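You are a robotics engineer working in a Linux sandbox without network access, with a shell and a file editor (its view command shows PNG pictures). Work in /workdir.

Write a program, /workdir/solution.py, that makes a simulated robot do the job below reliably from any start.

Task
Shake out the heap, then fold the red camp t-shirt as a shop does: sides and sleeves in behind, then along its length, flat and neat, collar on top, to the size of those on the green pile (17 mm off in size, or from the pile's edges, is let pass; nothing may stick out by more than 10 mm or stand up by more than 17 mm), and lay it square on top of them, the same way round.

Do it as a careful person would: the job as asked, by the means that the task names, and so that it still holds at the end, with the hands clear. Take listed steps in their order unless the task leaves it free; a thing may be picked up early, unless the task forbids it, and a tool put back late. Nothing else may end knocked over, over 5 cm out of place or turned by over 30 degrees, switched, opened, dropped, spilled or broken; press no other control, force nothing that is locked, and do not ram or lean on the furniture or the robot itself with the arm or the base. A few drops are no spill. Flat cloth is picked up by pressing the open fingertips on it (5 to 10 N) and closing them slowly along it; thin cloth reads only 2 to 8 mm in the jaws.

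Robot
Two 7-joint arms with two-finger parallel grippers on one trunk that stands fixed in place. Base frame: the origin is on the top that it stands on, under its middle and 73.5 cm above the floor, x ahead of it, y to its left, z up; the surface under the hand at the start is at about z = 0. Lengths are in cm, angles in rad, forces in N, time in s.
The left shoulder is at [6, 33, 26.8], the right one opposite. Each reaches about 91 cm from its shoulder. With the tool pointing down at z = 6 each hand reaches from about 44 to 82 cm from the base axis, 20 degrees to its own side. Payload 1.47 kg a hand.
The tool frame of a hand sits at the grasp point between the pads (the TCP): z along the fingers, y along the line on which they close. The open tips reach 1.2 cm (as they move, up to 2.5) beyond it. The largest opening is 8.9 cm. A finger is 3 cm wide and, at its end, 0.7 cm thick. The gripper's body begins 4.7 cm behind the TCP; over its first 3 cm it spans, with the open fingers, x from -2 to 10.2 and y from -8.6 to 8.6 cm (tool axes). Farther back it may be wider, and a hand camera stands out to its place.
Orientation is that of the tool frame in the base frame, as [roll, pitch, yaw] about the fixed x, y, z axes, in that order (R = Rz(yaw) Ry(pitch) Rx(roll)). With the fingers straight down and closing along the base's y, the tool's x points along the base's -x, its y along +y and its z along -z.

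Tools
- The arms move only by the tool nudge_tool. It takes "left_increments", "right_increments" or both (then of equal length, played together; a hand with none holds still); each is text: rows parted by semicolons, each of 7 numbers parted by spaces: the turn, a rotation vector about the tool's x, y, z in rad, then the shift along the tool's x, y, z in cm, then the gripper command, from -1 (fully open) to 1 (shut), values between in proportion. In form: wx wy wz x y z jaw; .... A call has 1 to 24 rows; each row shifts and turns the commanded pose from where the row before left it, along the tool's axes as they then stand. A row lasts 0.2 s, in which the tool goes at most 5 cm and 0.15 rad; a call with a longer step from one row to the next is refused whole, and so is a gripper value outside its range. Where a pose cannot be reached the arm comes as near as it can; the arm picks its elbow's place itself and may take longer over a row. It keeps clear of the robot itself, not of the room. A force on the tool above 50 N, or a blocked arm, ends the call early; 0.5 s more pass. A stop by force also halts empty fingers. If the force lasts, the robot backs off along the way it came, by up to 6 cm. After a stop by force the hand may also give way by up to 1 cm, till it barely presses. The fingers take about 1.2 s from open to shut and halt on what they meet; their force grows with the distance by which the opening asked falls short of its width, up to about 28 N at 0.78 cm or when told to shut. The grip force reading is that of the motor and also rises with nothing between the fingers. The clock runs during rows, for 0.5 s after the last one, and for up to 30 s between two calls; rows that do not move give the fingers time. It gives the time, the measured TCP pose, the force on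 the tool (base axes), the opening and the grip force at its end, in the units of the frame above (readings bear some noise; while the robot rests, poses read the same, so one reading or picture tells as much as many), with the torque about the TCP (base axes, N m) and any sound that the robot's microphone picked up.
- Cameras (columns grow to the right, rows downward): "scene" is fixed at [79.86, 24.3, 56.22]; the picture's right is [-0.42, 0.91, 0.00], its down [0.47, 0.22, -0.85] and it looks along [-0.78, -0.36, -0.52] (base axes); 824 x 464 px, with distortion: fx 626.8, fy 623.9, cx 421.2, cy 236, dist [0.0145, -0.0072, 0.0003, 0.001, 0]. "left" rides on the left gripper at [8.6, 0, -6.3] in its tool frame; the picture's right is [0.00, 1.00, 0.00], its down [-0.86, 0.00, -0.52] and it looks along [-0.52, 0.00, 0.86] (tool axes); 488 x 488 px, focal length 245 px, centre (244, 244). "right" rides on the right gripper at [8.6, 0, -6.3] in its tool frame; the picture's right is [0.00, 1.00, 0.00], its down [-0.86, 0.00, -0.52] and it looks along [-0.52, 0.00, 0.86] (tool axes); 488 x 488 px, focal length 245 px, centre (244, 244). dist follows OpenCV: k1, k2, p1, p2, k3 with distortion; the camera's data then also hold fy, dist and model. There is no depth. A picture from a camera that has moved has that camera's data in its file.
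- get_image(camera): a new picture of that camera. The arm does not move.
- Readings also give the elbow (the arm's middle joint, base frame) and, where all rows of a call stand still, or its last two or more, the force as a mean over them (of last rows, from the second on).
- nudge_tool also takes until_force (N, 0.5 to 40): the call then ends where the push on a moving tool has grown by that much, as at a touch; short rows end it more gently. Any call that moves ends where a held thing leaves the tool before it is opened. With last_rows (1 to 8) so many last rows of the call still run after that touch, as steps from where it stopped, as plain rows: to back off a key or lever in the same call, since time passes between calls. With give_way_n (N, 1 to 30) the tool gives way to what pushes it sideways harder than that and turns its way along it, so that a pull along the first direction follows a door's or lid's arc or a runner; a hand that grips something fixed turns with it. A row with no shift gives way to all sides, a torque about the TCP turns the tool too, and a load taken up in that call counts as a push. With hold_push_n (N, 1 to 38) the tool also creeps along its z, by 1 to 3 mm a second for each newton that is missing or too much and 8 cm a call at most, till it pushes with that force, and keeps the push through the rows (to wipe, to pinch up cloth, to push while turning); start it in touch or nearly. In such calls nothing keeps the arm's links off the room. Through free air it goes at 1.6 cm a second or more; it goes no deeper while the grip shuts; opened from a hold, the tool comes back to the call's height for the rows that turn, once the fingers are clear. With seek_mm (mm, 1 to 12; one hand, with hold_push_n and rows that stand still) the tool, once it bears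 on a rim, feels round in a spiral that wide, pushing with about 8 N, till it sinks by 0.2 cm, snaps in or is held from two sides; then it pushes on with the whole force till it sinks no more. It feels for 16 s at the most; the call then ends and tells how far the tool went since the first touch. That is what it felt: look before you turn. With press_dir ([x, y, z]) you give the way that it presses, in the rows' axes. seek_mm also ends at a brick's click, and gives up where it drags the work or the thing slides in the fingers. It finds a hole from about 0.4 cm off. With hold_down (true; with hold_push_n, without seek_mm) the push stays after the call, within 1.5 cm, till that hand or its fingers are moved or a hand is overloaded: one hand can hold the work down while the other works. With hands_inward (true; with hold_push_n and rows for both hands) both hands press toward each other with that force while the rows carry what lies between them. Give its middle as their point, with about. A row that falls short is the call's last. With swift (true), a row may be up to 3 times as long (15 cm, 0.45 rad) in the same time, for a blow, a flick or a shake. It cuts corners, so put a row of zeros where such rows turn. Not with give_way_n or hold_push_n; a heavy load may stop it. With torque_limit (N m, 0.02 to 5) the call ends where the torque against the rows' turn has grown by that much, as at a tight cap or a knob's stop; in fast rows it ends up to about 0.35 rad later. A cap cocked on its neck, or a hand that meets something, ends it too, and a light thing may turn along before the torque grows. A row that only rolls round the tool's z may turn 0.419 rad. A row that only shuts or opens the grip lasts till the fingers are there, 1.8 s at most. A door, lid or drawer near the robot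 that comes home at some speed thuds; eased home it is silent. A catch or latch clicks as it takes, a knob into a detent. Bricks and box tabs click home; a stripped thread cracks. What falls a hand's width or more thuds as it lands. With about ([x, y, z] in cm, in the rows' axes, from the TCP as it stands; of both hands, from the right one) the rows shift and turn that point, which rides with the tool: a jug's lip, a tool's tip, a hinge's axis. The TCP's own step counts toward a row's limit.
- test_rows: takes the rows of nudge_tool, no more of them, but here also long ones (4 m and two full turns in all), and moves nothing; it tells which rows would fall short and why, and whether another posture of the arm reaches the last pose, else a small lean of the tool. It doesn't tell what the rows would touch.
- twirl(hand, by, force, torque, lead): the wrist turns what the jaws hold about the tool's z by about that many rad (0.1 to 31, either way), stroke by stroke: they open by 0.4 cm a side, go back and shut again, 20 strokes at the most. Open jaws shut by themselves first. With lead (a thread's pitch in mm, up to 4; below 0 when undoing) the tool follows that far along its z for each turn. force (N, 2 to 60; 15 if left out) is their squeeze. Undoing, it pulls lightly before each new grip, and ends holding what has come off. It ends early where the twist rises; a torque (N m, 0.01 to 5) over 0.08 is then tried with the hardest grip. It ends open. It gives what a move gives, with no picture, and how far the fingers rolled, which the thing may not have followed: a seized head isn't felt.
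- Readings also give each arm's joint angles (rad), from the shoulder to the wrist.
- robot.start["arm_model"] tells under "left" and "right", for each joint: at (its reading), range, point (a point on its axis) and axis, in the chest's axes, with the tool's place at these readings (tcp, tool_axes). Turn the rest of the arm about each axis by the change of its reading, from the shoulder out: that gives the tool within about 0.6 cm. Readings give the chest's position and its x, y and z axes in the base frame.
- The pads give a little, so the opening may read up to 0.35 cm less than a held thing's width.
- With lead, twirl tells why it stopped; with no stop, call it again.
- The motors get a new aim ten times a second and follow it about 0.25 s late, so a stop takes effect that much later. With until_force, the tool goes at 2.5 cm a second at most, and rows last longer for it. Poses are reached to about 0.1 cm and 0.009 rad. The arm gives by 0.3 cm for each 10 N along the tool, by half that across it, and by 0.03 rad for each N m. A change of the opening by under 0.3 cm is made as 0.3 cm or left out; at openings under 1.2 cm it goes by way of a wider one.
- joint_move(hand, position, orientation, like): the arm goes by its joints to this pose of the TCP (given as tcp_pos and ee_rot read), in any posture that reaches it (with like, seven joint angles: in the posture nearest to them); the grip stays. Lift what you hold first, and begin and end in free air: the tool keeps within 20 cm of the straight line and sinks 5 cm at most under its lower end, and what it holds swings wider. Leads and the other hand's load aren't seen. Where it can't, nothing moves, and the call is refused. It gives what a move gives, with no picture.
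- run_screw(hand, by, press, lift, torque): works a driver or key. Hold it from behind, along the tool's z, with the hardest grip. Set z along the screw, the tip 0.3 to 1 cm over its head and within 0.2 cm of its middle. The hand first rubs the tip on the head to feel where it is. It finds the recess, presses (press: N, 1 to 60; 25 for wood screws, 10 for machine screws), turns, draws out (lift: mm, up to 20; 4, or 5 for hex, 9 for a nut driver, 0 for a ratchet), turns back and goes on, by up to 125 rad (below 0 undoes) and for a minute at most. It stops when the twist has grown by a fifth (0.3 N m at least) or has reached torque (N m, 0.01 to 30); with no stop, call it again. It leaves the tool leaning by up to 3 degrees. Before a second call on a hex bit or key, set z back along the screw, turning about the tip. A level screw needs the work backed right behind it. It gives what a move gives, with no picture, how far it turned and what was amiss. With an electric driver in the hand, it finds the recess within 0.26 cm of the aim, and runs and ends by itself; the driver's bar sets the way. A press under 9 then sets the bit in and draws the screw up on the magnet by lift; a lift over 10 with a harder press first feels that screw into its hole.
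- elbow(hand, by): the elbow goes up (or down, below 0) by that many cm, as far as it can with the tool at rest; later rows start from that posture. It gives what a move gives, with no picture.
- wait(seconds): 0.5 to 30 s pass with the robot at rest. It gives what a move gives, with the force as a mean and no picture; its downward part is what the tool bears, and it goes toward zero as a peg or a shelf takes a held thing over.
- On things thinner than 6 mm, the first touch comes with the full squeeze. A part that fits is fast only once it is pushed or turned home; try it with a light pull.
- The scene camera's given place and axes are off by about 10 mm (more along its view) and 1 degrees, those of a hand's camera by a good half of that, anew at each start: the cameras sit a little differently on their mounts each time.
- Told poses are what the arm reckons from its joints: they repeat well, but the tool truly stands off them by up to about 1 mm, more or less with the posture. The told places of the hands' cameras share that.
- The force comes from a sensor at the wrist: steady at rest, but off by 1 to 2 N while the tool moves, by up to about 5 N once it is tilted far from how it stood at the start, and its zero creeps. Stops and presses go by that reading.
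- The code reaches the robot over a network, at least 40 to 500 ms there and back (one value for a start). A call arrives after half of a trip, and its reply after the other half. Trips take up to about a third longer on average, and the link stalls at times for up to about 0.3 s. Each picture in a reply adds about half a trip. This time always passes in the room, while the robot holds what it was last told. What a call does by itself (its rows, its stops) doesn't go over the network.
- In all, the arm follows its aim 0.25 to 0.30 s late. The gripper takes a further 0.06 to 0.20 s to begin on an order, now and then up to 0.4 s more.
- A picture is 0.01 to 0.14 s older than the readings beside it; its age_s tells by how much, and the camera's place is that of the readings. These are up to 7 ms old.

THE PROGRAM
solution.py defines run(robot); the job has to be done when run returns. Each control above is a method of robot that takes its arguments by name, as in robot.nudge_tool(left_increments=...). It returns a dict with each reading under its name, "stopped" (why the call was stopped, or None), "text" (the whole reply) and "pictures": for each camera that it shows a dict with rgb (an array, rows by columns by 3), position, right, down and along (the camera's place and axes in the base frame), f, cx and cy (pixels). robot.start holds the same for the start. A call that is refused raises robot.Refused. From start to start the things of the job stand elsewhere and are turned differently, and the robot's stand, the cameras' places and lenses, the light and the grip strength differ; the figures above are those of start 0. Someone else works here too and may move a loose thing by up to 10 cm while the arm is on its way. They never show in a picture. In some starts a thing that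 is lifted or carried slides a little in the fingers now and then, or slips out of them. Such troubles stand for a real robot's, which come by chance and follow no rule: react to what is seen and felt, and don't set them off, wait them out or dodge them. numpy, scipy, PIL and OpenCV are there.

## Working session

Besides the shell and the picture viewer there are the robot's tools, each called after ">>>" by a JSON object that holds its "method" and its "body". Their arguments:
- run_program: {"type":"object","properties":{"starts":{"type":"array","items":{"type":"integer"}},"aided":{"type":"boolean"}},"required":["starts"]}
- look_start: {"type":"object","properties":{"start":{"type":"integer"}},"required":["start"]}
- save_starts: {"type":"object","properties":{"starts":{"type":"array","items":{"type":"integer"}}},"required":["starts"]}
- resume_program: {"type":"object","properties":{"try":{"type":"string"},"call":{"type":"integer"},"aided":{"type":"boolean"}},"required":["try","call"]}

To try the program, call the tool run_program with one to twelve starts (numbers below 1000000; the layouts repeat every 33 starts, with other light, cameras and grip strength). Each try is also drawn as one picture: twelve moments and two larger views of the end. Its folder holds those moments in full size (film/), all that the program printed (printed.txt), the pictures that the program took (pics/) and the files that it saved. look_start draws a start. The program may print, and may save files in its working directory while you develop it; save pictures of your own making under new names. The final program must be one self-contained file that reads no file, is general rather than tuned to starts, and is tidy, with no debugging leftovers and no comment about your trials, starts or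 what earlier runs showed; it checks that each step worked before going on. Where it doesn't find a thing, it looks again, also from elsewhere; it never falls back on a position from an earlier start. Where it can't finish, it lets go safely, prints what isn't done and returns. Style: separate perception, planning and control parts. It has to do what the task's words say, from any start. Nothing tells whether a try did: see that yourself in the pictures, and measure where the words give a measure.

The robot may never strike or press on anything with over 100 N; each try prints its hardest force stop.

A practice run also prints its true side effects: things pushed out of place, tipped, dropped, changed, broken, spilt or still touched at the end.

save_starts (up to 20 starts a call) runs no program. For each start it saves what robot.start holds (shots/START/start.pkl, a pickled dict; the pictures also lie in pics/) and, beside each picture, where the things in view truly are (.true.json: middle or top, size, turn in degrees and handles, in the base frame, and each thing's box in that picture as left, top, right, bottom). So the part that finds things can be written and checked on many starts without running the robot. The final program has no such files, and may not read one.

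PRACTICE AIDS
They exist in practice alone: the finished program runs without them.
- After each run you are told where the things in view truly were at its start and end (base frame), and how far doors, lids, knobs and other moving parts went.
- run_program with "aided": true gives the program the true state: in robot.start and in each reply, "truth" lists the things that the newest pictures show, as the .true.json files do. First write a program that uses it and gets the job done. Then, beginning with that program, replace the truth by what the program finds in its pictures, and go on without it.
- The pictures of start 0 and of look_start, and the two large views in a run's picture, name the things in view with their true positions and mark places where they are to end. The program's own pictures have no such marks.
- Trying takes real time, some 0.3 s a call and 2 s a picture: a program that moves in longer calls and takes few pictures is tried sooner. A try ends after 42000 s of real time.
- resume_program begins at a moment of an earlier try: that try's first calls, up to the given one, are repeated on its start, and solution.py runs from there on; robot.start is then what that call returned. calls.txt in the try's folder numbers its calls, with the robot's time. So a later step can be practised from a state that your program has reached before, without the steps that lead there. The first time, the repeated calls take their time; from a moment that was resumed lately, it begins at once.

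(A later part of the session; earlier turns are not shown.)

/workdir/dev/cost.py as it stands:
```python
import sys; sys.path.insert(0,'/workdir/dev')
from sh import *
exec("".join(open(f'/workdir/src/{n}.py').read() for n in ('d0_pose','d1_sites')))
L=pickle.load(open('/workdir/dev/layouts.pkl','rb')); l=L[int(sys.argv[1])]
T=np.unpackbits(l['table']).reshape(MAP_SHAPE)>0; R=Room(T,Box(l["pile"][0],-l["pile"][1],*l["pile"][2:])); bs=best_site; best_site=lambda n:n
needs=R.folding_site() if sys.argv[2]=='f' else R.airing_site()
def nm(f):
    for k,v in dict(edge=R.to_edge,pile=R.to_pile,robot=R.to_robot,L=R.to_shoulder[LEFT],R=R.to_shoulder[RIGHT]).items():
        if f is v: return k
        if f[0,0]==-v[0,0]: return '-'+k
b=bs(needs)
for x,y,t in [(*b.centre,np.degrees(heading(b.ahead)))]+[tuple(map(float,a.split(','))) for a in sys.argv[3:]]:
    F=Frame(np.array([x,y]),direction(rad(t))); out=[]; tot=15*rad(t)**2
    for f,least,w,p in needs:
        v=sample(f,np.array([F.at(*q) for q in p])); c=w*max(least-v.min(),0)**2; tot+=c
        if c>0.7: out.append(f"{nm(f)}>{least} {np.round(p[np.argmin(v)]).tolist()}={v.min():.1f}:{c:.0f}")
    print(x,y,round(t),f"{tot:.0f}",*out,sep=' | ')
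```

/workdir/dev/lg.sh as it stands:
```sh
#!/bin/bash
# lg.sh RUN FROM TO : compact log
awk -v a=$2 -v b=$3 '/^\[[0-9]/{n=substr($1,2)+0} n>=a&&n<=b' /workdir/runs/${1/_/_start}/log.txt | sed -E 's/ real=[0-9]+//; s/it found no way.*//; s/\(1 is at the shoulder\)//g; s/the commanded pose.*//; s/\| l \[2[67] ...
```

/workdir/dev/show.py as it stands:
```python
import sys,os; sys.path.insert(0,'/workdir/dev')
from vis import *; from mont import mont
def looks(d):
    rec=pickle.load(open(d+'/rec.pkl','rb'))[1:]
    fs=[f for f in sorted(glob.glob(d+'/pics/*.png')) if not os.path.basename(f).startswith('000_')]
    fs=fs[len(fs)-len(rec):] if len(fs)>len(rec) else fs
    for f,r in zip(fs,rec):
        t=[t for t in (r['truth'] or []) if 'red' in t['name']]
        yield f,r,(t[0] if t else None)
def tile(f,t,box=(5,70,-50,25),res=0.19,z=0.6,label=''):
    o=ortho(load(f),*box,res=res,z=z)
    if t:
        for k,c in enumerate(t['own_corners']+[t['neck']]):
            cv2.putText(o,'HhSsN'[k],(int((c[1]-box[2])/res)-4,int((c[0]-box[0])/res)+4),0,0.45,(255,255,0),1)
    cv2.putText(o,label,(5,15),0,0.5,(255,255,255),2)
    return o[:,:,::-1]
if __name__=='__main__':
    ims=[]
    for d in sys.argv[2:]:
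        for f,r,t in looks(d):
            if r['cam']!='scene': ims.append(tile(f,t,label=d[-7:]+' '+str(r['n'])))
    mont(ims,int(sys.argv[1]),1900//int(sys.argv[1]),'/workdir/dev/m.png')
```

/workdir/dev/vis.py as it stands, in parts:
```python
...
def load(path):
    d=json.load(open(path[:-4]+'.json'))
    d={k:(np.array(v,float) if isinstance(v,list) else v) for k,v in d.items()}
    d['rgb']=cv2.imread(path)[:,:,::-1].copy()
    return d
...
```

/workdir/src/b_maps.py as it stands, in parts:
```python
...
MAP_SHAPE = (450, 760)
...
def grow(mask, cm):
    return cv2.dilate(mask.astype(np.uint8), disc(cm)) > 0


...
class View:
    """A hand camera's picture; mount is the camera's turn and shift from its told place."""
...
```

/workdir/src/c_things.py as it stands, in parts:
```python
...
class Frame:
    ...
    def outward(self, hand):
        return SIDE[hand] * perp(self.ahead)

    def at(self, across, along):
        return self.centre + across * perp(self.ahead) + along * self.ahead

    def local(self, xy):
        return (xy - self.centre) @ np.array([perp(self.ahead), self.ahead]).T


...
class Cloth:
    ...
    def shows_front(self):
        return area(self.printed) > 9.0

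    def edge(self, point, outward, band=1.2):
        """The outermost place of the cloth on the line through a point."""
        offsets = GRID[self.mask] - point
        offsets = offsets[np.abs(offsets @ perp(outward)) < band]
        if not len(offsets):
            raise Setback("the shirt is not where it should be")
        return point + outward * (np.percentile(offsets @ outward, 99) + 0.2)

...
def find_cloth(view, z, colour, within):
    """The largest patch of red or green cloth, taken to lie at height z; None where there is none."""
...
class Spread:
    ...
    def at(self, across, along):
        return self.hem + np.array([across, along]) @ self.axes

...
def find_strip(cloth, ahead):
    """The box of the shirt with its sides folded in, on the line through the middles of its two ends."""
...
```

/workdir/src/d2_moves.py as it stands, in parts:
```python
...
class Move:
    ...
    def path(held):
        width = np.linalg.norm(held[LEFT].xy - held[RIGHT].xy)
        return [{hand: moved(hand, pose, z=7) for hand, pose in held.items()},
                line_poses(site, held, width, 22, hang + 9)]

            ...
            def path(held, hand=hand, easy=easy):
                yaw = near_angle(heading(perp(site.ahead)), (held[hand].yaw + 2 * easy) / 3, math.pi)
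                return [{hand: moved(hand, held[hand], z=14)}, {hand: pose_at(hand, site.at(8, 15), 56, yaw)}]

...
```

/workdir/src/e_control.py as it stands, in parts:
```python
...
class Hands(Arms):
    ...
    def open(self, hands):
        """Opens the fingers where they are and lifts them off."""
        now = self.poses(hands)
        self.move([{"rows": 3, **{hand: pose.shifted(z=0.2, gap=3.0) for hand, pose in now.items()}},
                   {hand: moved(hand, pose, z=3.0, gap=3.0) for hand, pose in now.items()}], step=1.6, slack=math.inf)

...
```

View /workdir/dev/m.png

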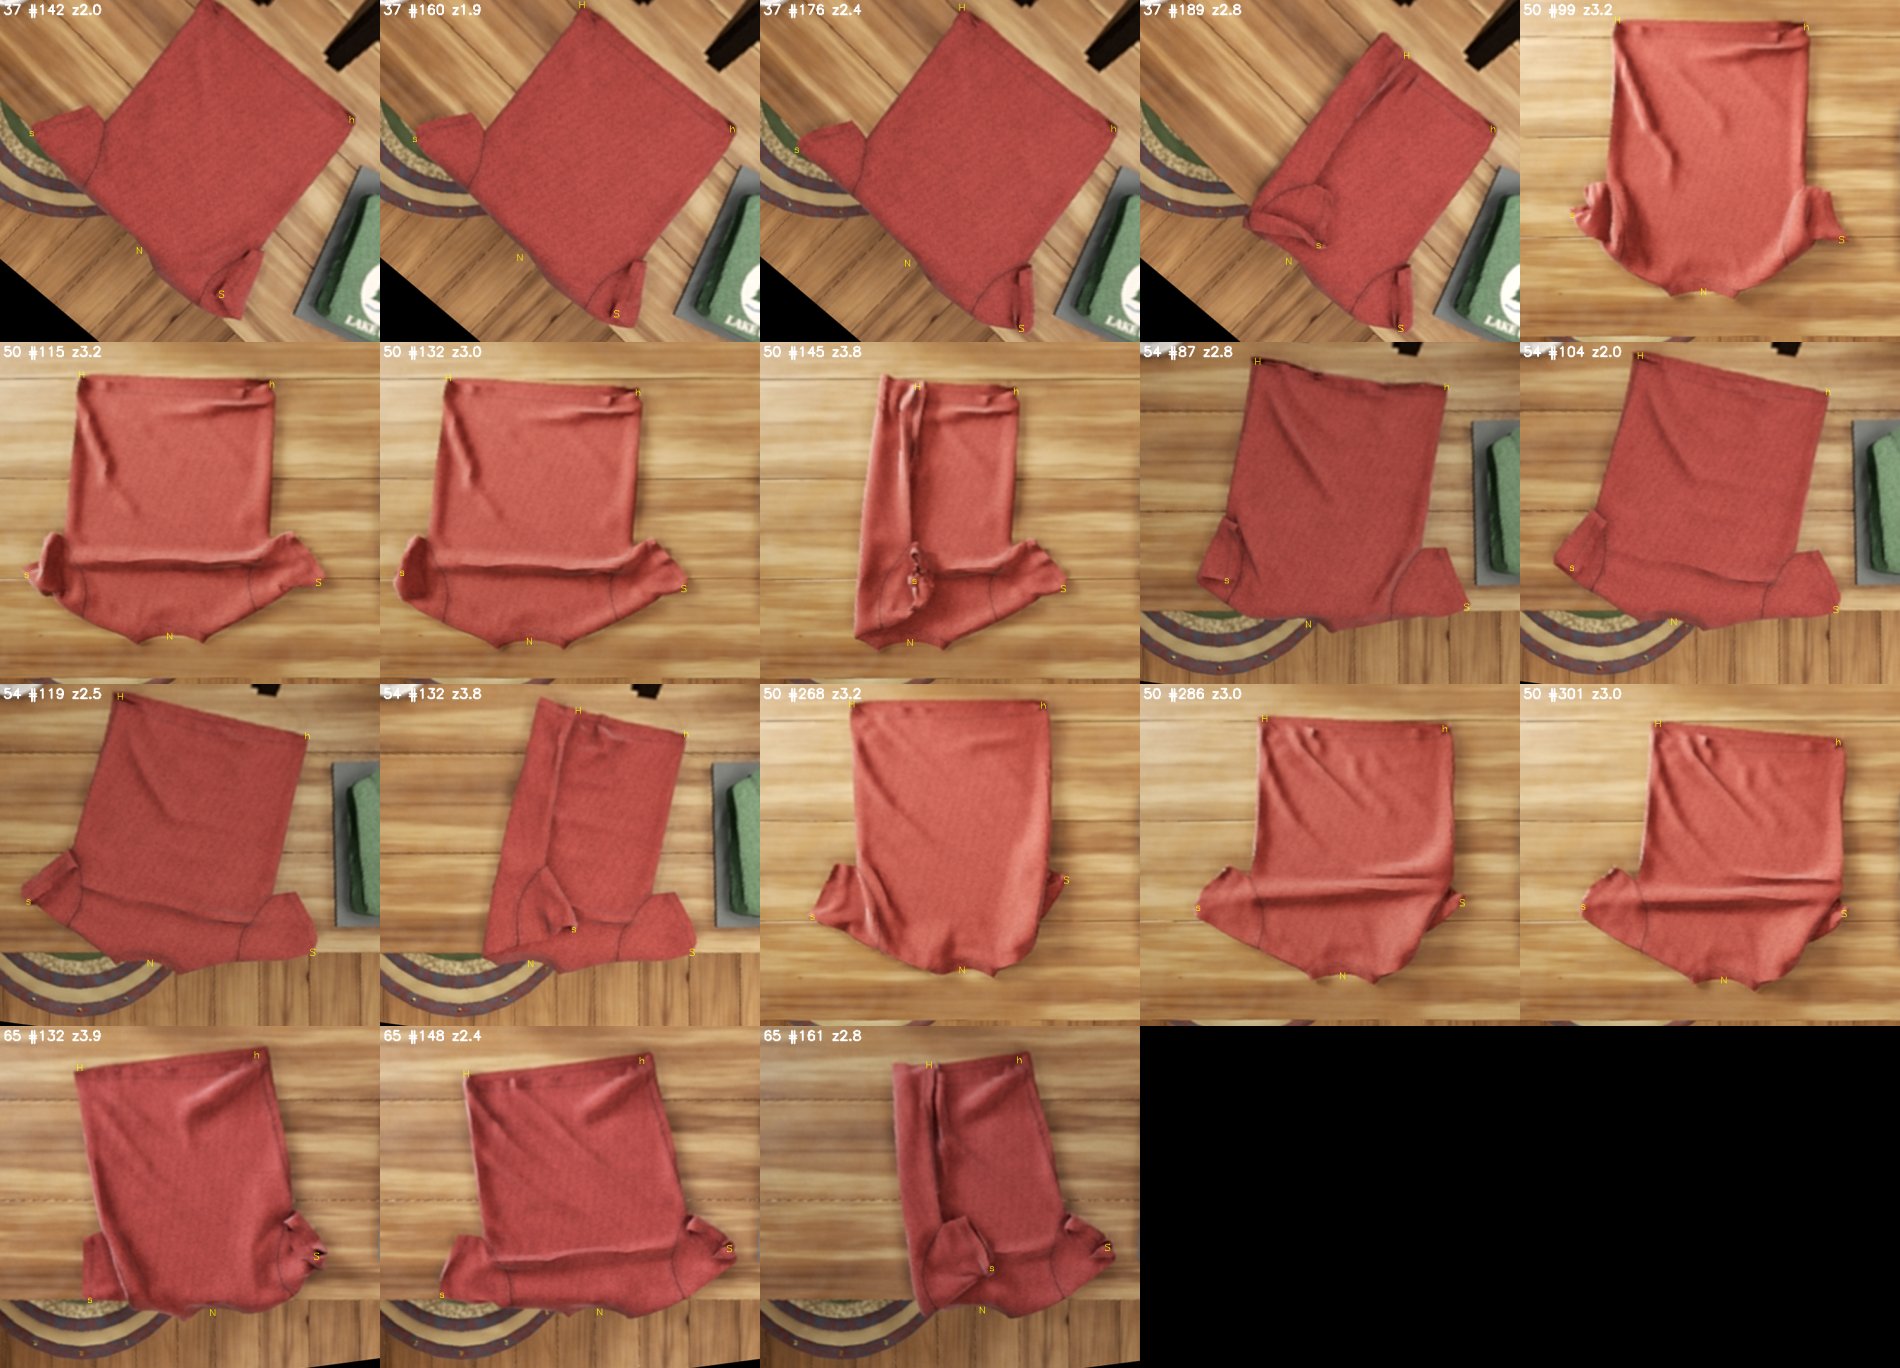

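```bash
cd /workdir; cat dev/geo.py; python3 dev/geo.py '031_*' '032_*' '035_*' '036_*' 2>&1 | cut -c1-220 | tail -60
```

```text
"fold geometry: strip before the length fold, packet, place on the pile"
import sys,re; sys.path.insert(0,'/workdir/dev')
from sh import *
for d in sorted(sum((glob.glob('/workdir/runs/'+p) for p in sys.argv[1:]),[])):
    rec=pickle.load(open(d+'/rec.pkl','rb')); N=rec[0]['notes']; T=np.unpackbits(N['table']).reshape(MAP_SHAPE)>0; out=[]; last=None
    for f,r,t in [x for x in looks(d) if 'seek' in x[1]['tag']]:
        v=View(r['cam'],load(f),N['mounts'][r['cam']])
        if not t or (t['own_corners'],v.eye[2]>54)==last: continue
        if v.eye[2]>54 and 0.5<t['lies_open']<0.6:
            c=find_cloth(v,0.8,'red',grow(T,6))
            if not c.whole or c.shows_front(): continue
            b=find_strip(c,N['folding']['ahead'])
            if b.width>25: continue
            w=[np.linalg.norm(c.edge(b.at(0,a),b.outward(LEFT))-c.edge(b.at(0,a),b.outward(RIGHT))) for a in (-17,-5,5,13)]
            out.append(f"strip#{r['n']} z{t['top_z']} L{b.length:.1f} w{np.round(w,1)} neck{b.local(np.array(t['neck'][:2])).round(1)}")
        elif v.eye[2]<48.5 and t['lies_open']<0.36:
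            c=find_cloth(v,v.eye[2]-40.5,'red',grow(T,6))
            if not c.shows_front(): continue
            b=c.folded_box(N['pile']['ahead'] if t['top_z']>6.5 else N['folding']['ahead']); s=f"packet#{r['n']} z{t['top_z']} {b.width:.1f}x{b.length:.1f}"
            g=[q for q in r['truth'] or [] if 'green' in q['name'] and q['centre'][2]>3]
            if t['top_z']>6.5 and g:
                G=Frame(np.array(g[0]['centre'][:2]),direction(rad(g[0]['yaw']-90))); q=G.local(GRID[c.mask])
                s+=f" off{G.local(b.centre).round(1)} {np.degrees(heading(b.ahead)-heading(G.ahead)):.0f}deg edges R{q[:,0].min()+9.45:.1f} L{q[:,0].max()-9.45:.1f} collar{q[:,1].min()+11.45:.1f} fold{q[:,1].max()-11.45:.1f}"
            out.append(s)
        else: continue
        last=(t['own_corners'],v.eye[2]>54)
    if out: print(d.split('/')[-1],*out,sep='\n    ')
031_start35
    strip#119 z2.6 L42.3 w[17.6 17.8 17.8 18.2] neck[-0.3 21.1]
    packet#152 z3.3 18.3x23.7
    packet#168 z8.7 18.2x22.2 off[-0.7  1.4] 4deg edges R-0.2 L-0.3 collar1.0 fold1.6
031_start58
    strip#183 z3.4 L40.7 w[23.1 19.4 17.1 16.8] neck[ 2.8 19.9]
    packet#216 z4.2 24.1x21.3
032_start62
    strip#139 z3.4 L42.5 w[17.1 17.4 17.6 18. ] neck[ 0.5 21.2]
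    packet#158 z3.7 18.0x20.1
    packet#174 z9.9 22.1x21.9 off[0.4 0.5] 1deg edges R-1.3 L2.8 collar0.4 fold0.7
    packet#214 z8.4 21.7x22.2 off[0.3 0.4] 2deg edges R-1.1 L2.6 collar-0.2 fold0.8
035_start67
    strip#139 z3.0 L42.3 w[19.  18.7 18.2 18.7] neck[-0.5 20.9]
    packet#158 z4.0 18.9x24.4
    packet#174 z9.7 19.3x20.6 off[-0.5 -0.1] 0deg edges R-1.0 L-0.1 collar0.2 fold-1.2
    packet#226 z8.5 19.0x21.5 off[-0.4 -0.1] 1deg edges R-0.7 L-0.1 collar-0.1 fold-0.7
035_start68
    strip#124 z3.1 L42.5 w[16.7 17.4 17.2 17.7] neck[-0.7 20.9]
    packet#143 z4.4 18.2x23.0
    packet#159 z9.6 17.9x22.0 off[-0.1 -0.2] -3deg edges R0.0 L-0.6 collar-0.1 fold-0.8
    packet#211 z8.3 18.0x22.6 off[-0.1 -0.2] -3deg edges R0.0 L-0.5 collar-0.1 fold-0.4
035_start72
    packet#158 z4.5 16.6x22.5
    packet#174 z9.8 17.3x21.4 off[-0.5 -1.1] -2deg edges R-0.0 L-1.3 collar-0.7 fold-1.5
    packet#226 z8.7 16.9x22.1 off[-0.4 -1. ] -3deg edges R0.2 L-1.3 collar-0.9 fold-1.0
035_start81
    strip#268 z2.6 L42.3 w[16.8 16.9 17.4 17.8] neck[ 1.3 21.2]
    packet#285 z4.1 17.3x23.6
    packet#301 z8.7 17.6x22.6 off[ 0.4 -0.7] -2deg edges R0.5 L-0.3 collar-1.2 fold-0.8
035_start87
    strip#144 z2.7 L42.5 w[17.6 17.2 16.8 16.9] neck[ 0.6 21.1]
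    packet#163 z3.8 17.9x23.7
    packet#179 z8.9 18.2x22.4 off[-0.2 -0.1] -1deg edges R-0.3 L0.0 collar-0.2 fold-0.2
    packet#231 z8.2 18.5x23.3 off[-0.  -0.2] -1deg edges R-0.1 L0.6 collar-0.7 fold0.1
035_start96
    packet#214 z3.6 17.7x23.7
036_start41
    strip#167 z2.7 L41.4 w[18.4 18.4 18.2 18.4] neck[-0.3 21. ]
    packet#191 z3.9 18.4x23.3
036_start43
    strip#236 z2.8 L42.8 w[18.6 18.9 18.8 18.5] neck[ 0.7 21.5]
    packet#255 z3.4 20.1x23.5
    packet#271 z8.7 20.2x22.6 off[-0.5 -0.4] -3deg edges R-1.8 L0.4 collar-0.8 fold-0.1
    packet#323 z7.6 20.4x23.2 off[-0.3 -0.4] -2deg edges R-1.5 L0.6 collar-1.4 fold0.2
036_start54
    strip#145 z2.9 L41.4 w[17.7 18.6 18.6 18.5] neck[-1.3 20.3]
    strip#156 z2.9 L41.3 w[17.8 18.5 18.6 18.4] neck[-1.3 20.4]
036_start55
    strip#302 z3.5 L42.2 w[17.2 18.7 18.5 18.5] neck[ 1. 21.]
    packet#321 z3.9 19.1x22.2
    packet#337 z8.8 19.0x22.2 off[-0.3 -0.6] -1deg edges R-0.7 L0.0 collar-1.2 fold-0.8
    packet#389 z8.3 18.9x22.6 off[-0.2 -0.6] 0deg edges R-0.5 L-0.2 collar-1.5 fold-0.6
036_start63
    strip#223 z3.0 L42.2 w[19.  18.9 18.4 19.1] neck[ 0.9 21.3]
    strip#360 z3.1 L42.5 w[19.3 19.3 18.6 18.3] neck[-0.6 21.1]
    packet#380 z4.3 19.5x24.9
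```

```bash
cd /workdir; W=230 dev/lg.sh 036_64 145 170; W=330 dev/lg.sh 036_63 205 218; W=260 dev/lg.sh 036_54 155 166;  python3 dev/cost.py 31 f 24,4,-44 22,-6,20 18,-4,-30 20,8,-48; python3 dev/cost.py 4 f 22,9,-44 20,10,-48
```

```text
[145] look right seek/look [[[8.3, -8.3, 2.5], [28.4, 12.0, 1.8], [56.7, -8.4, 1.3], [19.5, -29.0, 0.1]], [43.4, -29.9, 0.2], 0.94, 2.5]
## laid out: 0.95 sleeves 0.51, length 1.037
[146] look right seek/look [[[8.3, -8.3, 2.5], [28.4, 12.0, 1.8], [56.7, -8.4, 1.3], [19.5, -29.0, 0.1]], [43.4, -29.9, 0.2], 0.94, 2.5]
[147] travel/swing t=323.4 | r [17.6,-30.3,18.5] F[0.1,-0.1,0.1] g1.99 e36 j0.0,1.1 
[148] travel/swing t=325.8 | l [54.4,-8.8,18.5] F[-0.4,-0.5,-0.8] g1.95 e47 j0.0,-0.2 | r [17.6,-30.3,18.5] F[0.2,0.0,0.1] g1.99 e36 j0.0,1.1 
[149] test take/can_reach
[150] take/take t=328.9 | l [54.5,-8.5,3.1] F[0.0,-0.4,-0.2] g3.63 e43 j0.0,-0.2 | r [18.2,-30.3,3.6] F[0.2,0.3,0.9] g3.67 e35 j-1.4,1.9  right hand out of reach, approached as far as the arm can: row 6 (row 6: the arm would meet 
[151] take/take t=332.6 | l [53.4,-9.6,2.8] F[0.8,0.2,7.0] g0.4 e43 j0.0,-0.2 | r [19.2,-29.3,3.0] F[-0.9,-1.3,8.0] g0.23 e36 j-1.4,2.0 
[152] pull_sleeves/carry t=333.4 | l [53.2,-9.6,3.7] F[0.2,0.1,-0.9] g0.36 e44 j0.0,-0.2 | r [19.2,-29.3,4.3] F[0.5,0.0,0.2] g0.23 e36 j-1.3,2.0 
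[153] stretch/carry t=335.5 | l [53.7,-9.2,3.6] F[-0.3,-0.7,-0.3] g0.36 e44 j0.0,-0.2 | r [19.1,-31.3,4.0] F[0.5,0.1,0.1] g0.27 e35 j-1.3,1.8 STOP stopped in row 7 (left hand): the force on the tool changed by as much as was asked
[154] stretch/carry t=337.4 | l [54.0,-8.9,3.6] F[-0.3,-0.7,-0.4] g0.36 e44 j0.0,-0.2 | r [18.9,-32.9,3.8] F[0.7,0.3,0.3] g0.27 e34 j-1.4,1.7 STOP stopped in row 7 (right hand): the force on the tool changed by as much as was aske
[155] stretch/carry t=338.8 | l [54.1,-8.8,3.6] F[-0.9,-0.8,-0.7] g0.36 e44 j0.0,-0.2 | r [18.8,-33.5,3.7] F[1.1,0.7,0.5] g0.27 e34 j-1.4,1.6 STOP stopped in row 4 (left hand): the force on the tool changed by as much as was asked
[156] test release/can_reach
[157] test release/can_reach r (row 3: the arm would meet the robot's body; short by 2.1 cm and 0.017 rad; no clear posture reaches the last 
[158] test release/can_reach
[159] release/release t=341.3 | l [57.3,-6.2,6.6] F[0.4,0.0,-0.7] g1.95 e44 j0.0,-0.2 | r [16.9,-35.1,6.6] F[0.3,0.1,0.2] g1.95 e32 j-1.2,1.5 
[160] travel/raise_elbows t=342.8 | l [57.2,-6.2,6.6] F[0.3,-0.3,-0.6] g1.95 e44 j0.0,-0.2 | r [17.0,-35.0,6.6] F[0.1,0.1,0.2] g1.95 e47 j-0.6,1.1 
[161] look/travel t=344.1 | l [57.2,-6.2,18.4] F[0.2,-0.7,-0.6] g1.95 e47 j0.0,-0.2 | r [17.0,-35.0,18.4] F[0.2,0.1,0.5] g1.95 e42 j-0.4,1.1 
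[162] travel/swing t=346.6 | r [16.9,-35.0,18.4] F[0.2,0.0,0.2] g1.95 e42 j-0.4,1.1 
[163] travel/swing t=349.7 | r [28.7,-10.8,49.9] F[0.4,-0.1,-0.5] g1.95 e55 j0.5,1.5 
[164] look right seek/look [[[6.5, -10.7, 2.9], [27.6, 9.0, 1.8], [56.4, -7.5, 1.0], [19.0, -32.5, 0.1]], [43.7, -30.1, 0.2], 0.92, 2.9]
## laid out: 0.95 sleeves 0.57, length 0.988
[165] look right seek/look [[[6.5, -10.7, 2.9], [27.6, 9.0, 1.8], [56.4, -7.5, 1.0], [19.0, -32.5, 0.1]], [43.7, -30.1, 0.2], 0.92, 2.9]
[166] travel/swing t=352.9 | r [18.1,-35.0,18.5] F[0.1,-0.1,0.0] g1.95 e37 j0.0,0.7 
[167] travel/swing t=356.1 | l [54.8,-7.4,18.5] F[-0.2,-0.5,-0.7] g1.95 e48 j0.0,-0.1 | r [18.1,-35.0,18.5] F[0.1,-0.1,0.1] g1.95 e37 j0.0,0.7 
[168] test take/can_reach
[169] take/take t=359.9 | l [54.7,-7.7,3.2] F[-0.1,0.0,-0.6] g3.67 e44 j0.0,-0.1 | r [18.7,-35.0,3.1] F[1.6,1.5,6.9] g3.8 e35 j-1.4,1.5 
## Starting again: a finger has met something hard
[170] travel/raise_elbows t=362.2 | l [54.7,-7.7,3.2] F[-0.2,-0.6,-0.5] g3.67 e44 j0.0,-0.1 | r [18.8,-35.0,3.0] F[0.7,-0.2,3.5] g3.8 e52 j-0.7,1.0 
[205] look/travel t=457.1 | l [15.3,-0.4,18.1] F[0.5,0.1,-0.8] g2.0 e53 j0.4,0.2 | r [44.6,-0.1,18.5] F[0.2,-0.1,-0.5] g2.0 e52 j0.8,1.3 
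[206] travel/swing t=459.6 | r [44.6,-0.1,18.4] F[0.3,0.5,-0.4] g2.04 e52 j0.8,1.3 
[207] travel/swing t=461.4 | r [28.6,-3.6,49.9] F[0.1,-0.9,-0.2] g2.0 e56 j0.4,1.2 
[208] look right seek/look [[[11.8, -2.1, 0.8], [17.6, 15.9, 0.8], [51.6, 16.2, 1.1], [45.4, -3.5, 1.9]], [53.9, -8.8, 0.1], 0.76, 2.4]
## the first side: 0.4 cm off
[209] travel/swing t=463.8 | r [20.1,14.9,18.4] F[-0.2,0.1,0.0] g2.0 e55 j0.1,1.5 
[210] travel/swing t=465.9 | l [50.4,15.7,18.4] F[-0.2,0.0,-0.5] g2.0 e56 j0.1,0.1 | r [20.2,14.9,18.6] F[0.2,-0.1,0.1] g2.04 e55 j0.1,1.5 
[211] test take/can_reach
[212] take/take t=468.1 | l [50.5,15.9,3.2] F[0.1,0.0,0.2] g3.72 e52 j0.0,0.1 | r [20.2,14.9,3.0] F[0.5,0.1,-0.1] g3.35 e52 j0.1,1.5 
[213] take/take t=471.4 | l [50.4,14.2,2.7] F[0.6,1.5,6.7] g0.33 e52 j0.0,0.2 | r [20.0,13.7,2.6] F[0.7,1.6,5.2] g0.23 e52 j0.1,1.5 
[214] fold_side/carry t=475.6 | l [44.4,-10.4,3.8] F[-0.3,0.0,0.3] g0.33 e45 j0.1,0.8 | r [17.5,3.3,3.5] F[0.3,-0.2,0.1] g0.23 e54 j1.1,1.0 
[215] test release/can_reach
[216] test release/can_reach
[217] release/release t=478.7 | l [43.9,-12.3,4.0] F[0.3,-0.7,1.3] g2.04 e44 j0.1,0.9 | r [17.0,1.1,3.5] F[-0.4,0.0,0.2] g2.04 e55 j0.8,1.3 STOP stopped in row 7 (right hand): the arm was blocked (arm near the robot's body); 
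## Starting again: stopped in row 7 (right hand): the arm was blocked (arm near the robot's body); 
[218] travel/raise_elbows t=479.8 | l [43.9,-12.3,3.9] F[0.3,-0.1,0.4] g2.04 e44 j0.1,0.9 | r [16.9,1.1,3.5] F[-0.3,-0.2,0.2] g2.04 e55 j0.8,1.3 
[155] travel/swing t=318.9 | r [30.9,-4.8,49.8] F[0.1,-0.3,-0.5] g4.08 e56 j0.3,0.8 
[156] look right seek/look [[[14.1, -4.3, 1.0], [16.2, 1.9, 1.4], [46.7, -11.3, 1.5], [49.0, -4.5, 1.7]], [54.5, -11.1, -1.6], 0.53, 2.9]
[157] travel/swing t=323.1 | r [17.7,5.2,18.6] F[0.2,0.5,-0.5] g4.08 e57 j-0.2,-0.9 
[158] test take/can_reach
[159] take/take t=325.2 | r [17.5,5.1,3.6] F[0.3,0.1,-0.7] g4.08 e55 j-0.2,-1.0 
[160] take/take t=330.2 | r [17.6,5.2,2.9] F[0.3,-0.4,6.4] g0.44 e55 j-0.2,-1.0 
[161] trail/carry t=333.9 | r [30.9,-19.0,58.2] F[0.2,0.1,-1.2] g0.41 e56 j-0.4,-0.9 
[162] shake/carry t=336.8 | r [31.0,-19.0,58.3] F[0.5,-0.1,-0.9] g0.41 e56 j-0.4,-0.9 
[163] trail/carry t=342.0 | r [31.8,-55.1,4.5] F[0.1,0.7,-0.2] g0.41 e44 j-1.6,-1.4 
[164] test release/can_reach
[165] release/release t=344.3 | r [31.8,-58.2,7.6] F[0.4,-0.1,-0.4] g1.96 e45 j-1.5,-1.5 
[166] travel/raise_elbows t=346.1 | r [31.9,-58.1,7.5] F[0.4,-0.2,-0.5] g1.96 e56 j-1.1,-2.1 
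20.0 | -1.0 | -48 | 14 | edge>2.0 [5.0, 40.0]=-3.1:1 | robot>14.0 [-16.0, -2.0]=7.7:1 | R>20.0 [-23, 29]=17.0:1
24.0 | 4.0 | -44 | 102 | edge>2.0 [-5.0, 40.0]=-2.3:1 | pile>1.5 [26.0, 29.0]=-4.9:82 | pile>5.0 [26.0, 29.0]=-4.9:10
22.0 | -6.0 | 20 | 282 | edge>1.0 [-26.0, 29.0]=-4.0:75 | edge>4.0 [-26.0, 29.0]=-4.0:6 | pile>1.5 [0.0, 26.0]=0.0:4 | pile>5.0 [0.0, 26.0]=0.0:2 | pile>2.0 [9.0, 40.0]=-5.1:76 | pile>1.0 [3.0, 39.0]=-9.7:115
18.0 | -4.0 | -30 | 100 | edge>4.0 [-26.0, 29.0]=0.9:1 | edge>2.0 [-5.0, 40.0]=-3.6:1 | pile>1.5 [26.0, 29.0]=-4.7:77 | pile>5.0 [26.0, 29.0]=-4.7:9 | R>21.0 [-15, 3]=16.2:7
20.0 | 8.0 | -48 | 162 | pile>1.5 [26.0, 29.0]=-5.6:100 | pile>5.0 [26.0, 29.0]=-5.6:11 | robot>14.0 [-16.0, -2.0]=2.6:3 | robot>8.5 [-15, 3]=7.2:4 | robot>8.5 [-14, -1]=4.4:33 | R>20.0 [-23, 29]=16.8:1
23.0 | 9.0 | -40 | 11 | edge>2.0 [-5.0, 40.0]=-5.7:2 | robot>14.0 [-16.0, -2.0]=7.1:1
22.0 | 9.0 | -44 | 16 | edge>2.0 [-5.0, 40.0]=-4.8:2 | robot>14.0 [-16.0, -2.0]=5.3:2 | robot>8.5 [-14, -1]=7.1:4
20.0 | 10.0 | -48 | 54 | edge>2.0 [5.0, 40.0]=-2.9:1 | robot>14.0 [-16.0, -2.0]=2.6:3 | robot>8.5 [-15, 3]=6.6:7 | robot>8.5 [-14, -1]=4.5:31
```

```bash
cd /workdir; grep -h -E 'blocked|force on the tool passed|met something' runs/03[1256]_*/log.txt | grep -v '^##' | sed -E 's/ real=[0-9]+//' | cut -c1-330; ls runs/036_start63 runs/036_start63/film | head -30
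```

```text
[57] look/travel t=129.4 | l [10.9,-12.7,11.7] F[0.9,-0.1,1.3] g2.03 e55 j0.2,-0.1 | r [10.6,-51.8,11.1] F[0.6,0.1,0.0] g1.96 e45 j-0.6,-2.5 STOP stopped in row 3 (left hand): the arm was blocked (arm near the other arm); the commanded pose is now the measured one left hand out of reach, approached as far as the arm can: row 3 (
[58] drape/release t=140.9 | l [8.0,4.2,3.4] F[1.8,0.9,-0.3] g2.01 e56 j0.4,0.2 | r [24.9,-34.0,3.5] F[-0.6,0.1,1.5] g2.01 e54 j-0.6,-1.7 STOP stopped in row 5 (left hand): the arm was blocked (hand on the robot's body); the commanded pose is now the measured one
[170] drape/release t=436.4 | l [8.1,4.1,3.5] F[2.0,0.5,-0.8] g1.95 e56 j0.3,0.3 | r [24.8,-33.7,3.5] F[-0.5,-0.5,4.7] g2.08 e53 j-0.6,-1.7 STOP stopped in row 4 (left hand): the arm was blocked (hand on the robot's body); the commanded pose is now the measured one
[108] take/travel t=233.8 | l [32.4,-39.6,18.8] F[-3.0,-4.6,-0.5] g3.53 e45 j2.7,1.0 | r [35.9,-43.1,18.8] F[4.0,2.1,-0.7] g2.97 e55 j-0.0,-0.4 STOP stopped in row 6 (left hand): the force on the tool passed its limit at 76 N (the readings are from after the stop) (hand on the other arm); the comma
[151] look/travel t=329.2 | l [10.7,-12.4,6.5] F[0.9,-0.7,0.1] g1.96 e54 j0.2,-0.0 | r [10.7,-52.0,6.6] F[0.0,0.4,0.8] g1.99 e51 j-2.9,-3.1 STOP stopped in row 2 (left hand): the arm was blocked (arm near the other arm); the commanded pose is now the measured one left hand out of reach, approached as far as the arm can: row 1 (r
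[195] look/travel t=438.3 | l [10.7,-10.7,7.2] F[0.6,-0.5,0.1] g1.99 e55 j0.3,-0.1 | r [10.8,-53.1,7.1] F[-0.9,-0.2,0.0] g1.99 e52 j-2.9,-3.1 STOP stopped in row 2 (left hand): the arm was blocked (arm near the other arm); the commanded pose is now the measured one left hand out of reach, approached as far as the arm can: row 2 
[277] take/travel t=589.4 | l [33.6,-39.3,18.4] F[-2.7,-1.4,-0.1] g3.53 e43 j2.7,1.1 | r [37.9,-42.1,18.9] F[2.5,-0.8,0.0] g2.9 e56 j-0.0,-0.4 STOP stopped in row 5 (right hand): the force on the tool passed its limit at 70 N (the readings are from after the stop); the commanded pose is now the me
[217] release/release t=478.7 | l [43.9,-12.3,4.0] F[0.3,-0.7,1.3] g2.04 e44 j0.1,0.9 | r [17.0,1.1,3.5] F[-0.4,0.0,0.2] g2.04 e55 j0.8,1.3 STOP stopped in row 7 (right hand): the arm was blocked (arm near the robot's body); the commanded pose is now the measured one
runs/036_start63:
calls.txt
film
film.png
log.txt
pics
printed.txt
rec.pkl
solution.py

runs/036_start63/film:
00_0s.png
01_43s.png
02_74s.png
03_119s.png
04_179s.png
05_226s.png
06_317s.png
07_393s.png
08_546s.png
09_758s.png
10_841s.png
11_944s.png
```

View /workdir/start0/pics/000_scene.png

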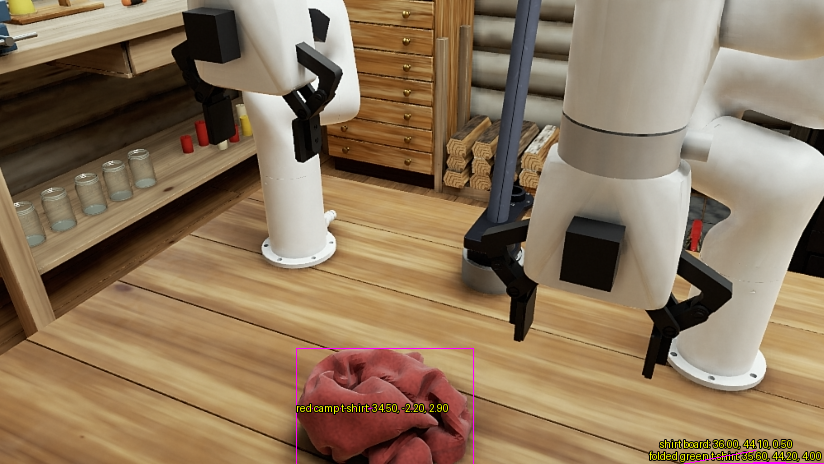

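```bash
cd /workdir; cat dev/ed.py; cat dev/mock.py; cat > dev/sl.py <<'EOF'
import sys,re; sys.path.insert(0,'/workdir/dev')
from sh import *
for d in sorted(sum((glob.glob('/workdir/runs/'+p) for p in sys.argv[1:]),[])):
    rec=pickle.load(open(d+'/rec.pkl','rb')); N=rec[0]['notes']; T=np.unpackbits(N['table']).reshape(MAP_SHAPE)>0; last=None
    for f,r,t in [x for x in looks(d) if 'seek' in x[1]['tag']]:
        v=View(r['cam'],load(f),N['mounts'][r['cam']])
        if not t or t['own_corners']==last or not(v.eye[2]>54 and 0.5<t['lies_open']<0.6): continue
        c=find_cloth(v,0.8,'red',grow(T,6))
        if not c.whole or c.shows_front(): continue
        b=find_strip(c,N['folding']['ahead']); last=t['own_corners']
        if b.width>25: continue
        e=[b.local(c.edge(c.edge(b.at(0,b.length/2-5),b.outward(h))-1.8*b.outward(h),b.ahead,0.5))[1]+b.length/2 for h in HANDS]
        print(d[-11:],r['n'],f"L{b.length:.1f}",np.round(e,1))
EOF
python3 dev/sl.py '031_*' '032_*' '035_*' '036_*'
```

```text
def edit(p,*pairs):
    p='/workdir/'+p; s=open(p).read()
    for a,b in pairs:
        if isinstance(a,tuple): a=s[s.index(a[0]):s.index(a[1],s.index(a[0])) if a[1] else None]
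        assert s.count(a)==1,(p,a,s.count(a))
        s=s.replace(a,b)
    open(p,'w').write(s)
import sys,pickle; sys.path.insert(0,'/workdir')
import solution as S; from solution import *
L=pickle.load(open('/workdir/dev/layouts.pkl','rb')); l=L[int(sys.argv[1])]
class Mock:
    class Refused(Exception): pass
    def __init__(s):
        s.start=pickle.load(open('/workdir/shots/8/start.pkl','rb')); s.rep={k:v for k,v in s.start.items()}; s.t=0
    def nudge_tool(s,**k):
        r=dict(s.rep); r['stopped']=None; r['text']=''; r['t']=s.t
        for h in HANDS:
            if h+'_increments' not in k: continue
            R=Rotation.from_euler('xyz',r[h+'_ee_rot']).as_matrix(); p=np.array(r[h+'_tcp_pos'],float); j=list(r[h+'_joint angles']); rows=k[h+'_increments'].split(';'); assert len(rows)<=24
            for row in rows:
                v=np.array(row.split(),float); m=3 if k.get('swift') else 1
                assert np.linalg.norm(v[3:6])<=5*m and np.linalg.norm(v[:3])<=.15*m,(row,k)
                a=heading(p[:2]-SHOULDER[h]); p=p+R@v[3:6]; R=R@Rotation.from_rotvec(v[:3]).as_matrix(); j[6]+=SIDE[h]*(-v[2]-(heading(p[:2]-SHOULDER[h])-a))
            r[h+'_tcp_pos']=list(p); r[h+'_ee_rot']=Rotation.from_matrix(R).as_euler('xyz'); r[h+'_joint angles']=j; r[h+'_finger_gap']=max(0.3,(1-v[6])/2*8.9)
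        s.t+=len(rows)*.2+.7; s.rep=r
        f=sys._getframe(1); n=[]
        while f: n.append(f.f_code.co_name); f=f.f_back
        if '-v' in sys.argv: print(f"{s.t:.0f}",'/'.join(n[1:4][::-1]),len(rows),*[(np.round(r[h+'_tcp_pos']).tolist(),round(r[h+'_joint angles'][6],1)) for h in HANDS])
        return r
    def joint_move(s,hand,position,orientation,like):
        r=dict(s.rep); r['stopped']=None; r['text']=''; s.t+=3; r['t']=s.t
        r[hand+'_tcp_pos']=position; r[hand+'_ee_rot']=orientation; r[hand+'_joint angles']=like; s.rep=r
        if '-v' in sys.argv: print(f"{s.t:.0f} swing",hand,np.round(position),round(like[6],1))
        return r
    def elbow(s,hand,by): return s.rep
    def wait(s,seconds): return s.rep
    def test_rows(s,**k): return {}
    def get_image(s,camera): return {"pictures":{camera:s.start['pictures'][camera]}}
def poly(F,pts,white=None):
    m=np.zeros(MAP_SHAPE,np.uint8); cv2.fillPoly(m,[to_cell(np.array([F.at(*p) for p in pts])).round().astype(np.int32)],1)
    return Cloth(m>0,distance_map(F.at(*white))<4 if white else m>9,True)
P=Box(l["pile"][0],-l["pile"][1],*l["pile"][2:]); rect=lambda w,a,b:[[w,a],[w,b],[-w,b],[-w,a]]
def survey(s):
    s.table=np.unpackbits(l['table']).reshape(MAP_SHAPE)>0; s.mounts={h:np.zeros(6) for h in HANDS}; s.places={"red":np.array([40,-5.]),"green":P.centre}
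    for leg in SURVEY: s.hands.travel(leg)
Job.survey=survey; cnt={}
def fc(view,z,colour,within):
    f=sys._getframe(1); n=[]
    while f:
        n.append(f.f_code.co_name)
        if 'self' in f.f_locals and isinstance(f.f_locals['self'],Job): J=f.f_locals['self']; loc=f.f_locals if f.f_code.co_name=='fold_side' else locals().get('loc',{})
        f=f.f_back
    if colour=='green' and 'inspect' in n: return None
    if colour=='green': return poly(P,rect(9,-10.8,10.8),(0,4))
    A,F=J.airing,J.folding
    if 'trail' in n or 'take_far_tip' in n: return poly(A,[[18,15],[0,22],[-28,15],[0,8]])
    if 'take_sleeves' in n or 'open_out' in n: return poly(A,[[24,-1],[-25,-1],[-14,27],[6,19]])
    if 'take_hem' in n: return poly(Frame(A.at(0,31),-A.ahead),OUTLINE)
    if 'inspect' in n or 'check_landing' in n: return poly(P,rect(9.3,-11,11),(0,4))
    if 'packet' in n: return poly(F,rect(9.3,-4,18.3),(0,12))
    if 'strip' in n: return poly(F,rect(9.3,-2,39))
    if 'smooth_out' in n:
        cnt['p']=cnt.get('p',0)+1
        if cnt['p']<=2: return poly(F,np.clip(OUTLINE,[-21.5,-9],[21.5,99])-[0,2])
    if loc.get('side')==LEFT: return poly(F,np.clip(OUTLINE,[-9.3,-9],[99,99])-[0,2])
    return poly(F,OUTLINE-[0,2])
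S.find_cloth=fc; S.ATTEMPTS=2
run(Mock())
031_start35 119 L42.3 [41.3 41.6]
031_start58 183 L40.7 [39.9 40. ]
032_start62 139 L42.5 [41.6 41.6]
035_start67 139 L42.3 [40.8 41.5]
035_start68 124 L42.5 [41.3 42.2]
035_start81 268 L42.3 [41.8 41.3]
035_start87 144 L42.5 [41.7 41.8]
036_start41 167 L41.4 [40.5 40.1]
036_start43 236 L42.8 [40.8 41.9]
036_start54 145 L41.4 [39.9 41.4]
036_start54 156 L41.3 [39.9 41.3]
036_start55 302 L42.2 [41.6 40.8]
036_start63 223 L42.2 [41.5 40.5]
036_start63 360 L42.5 [41.2 42.1]
```

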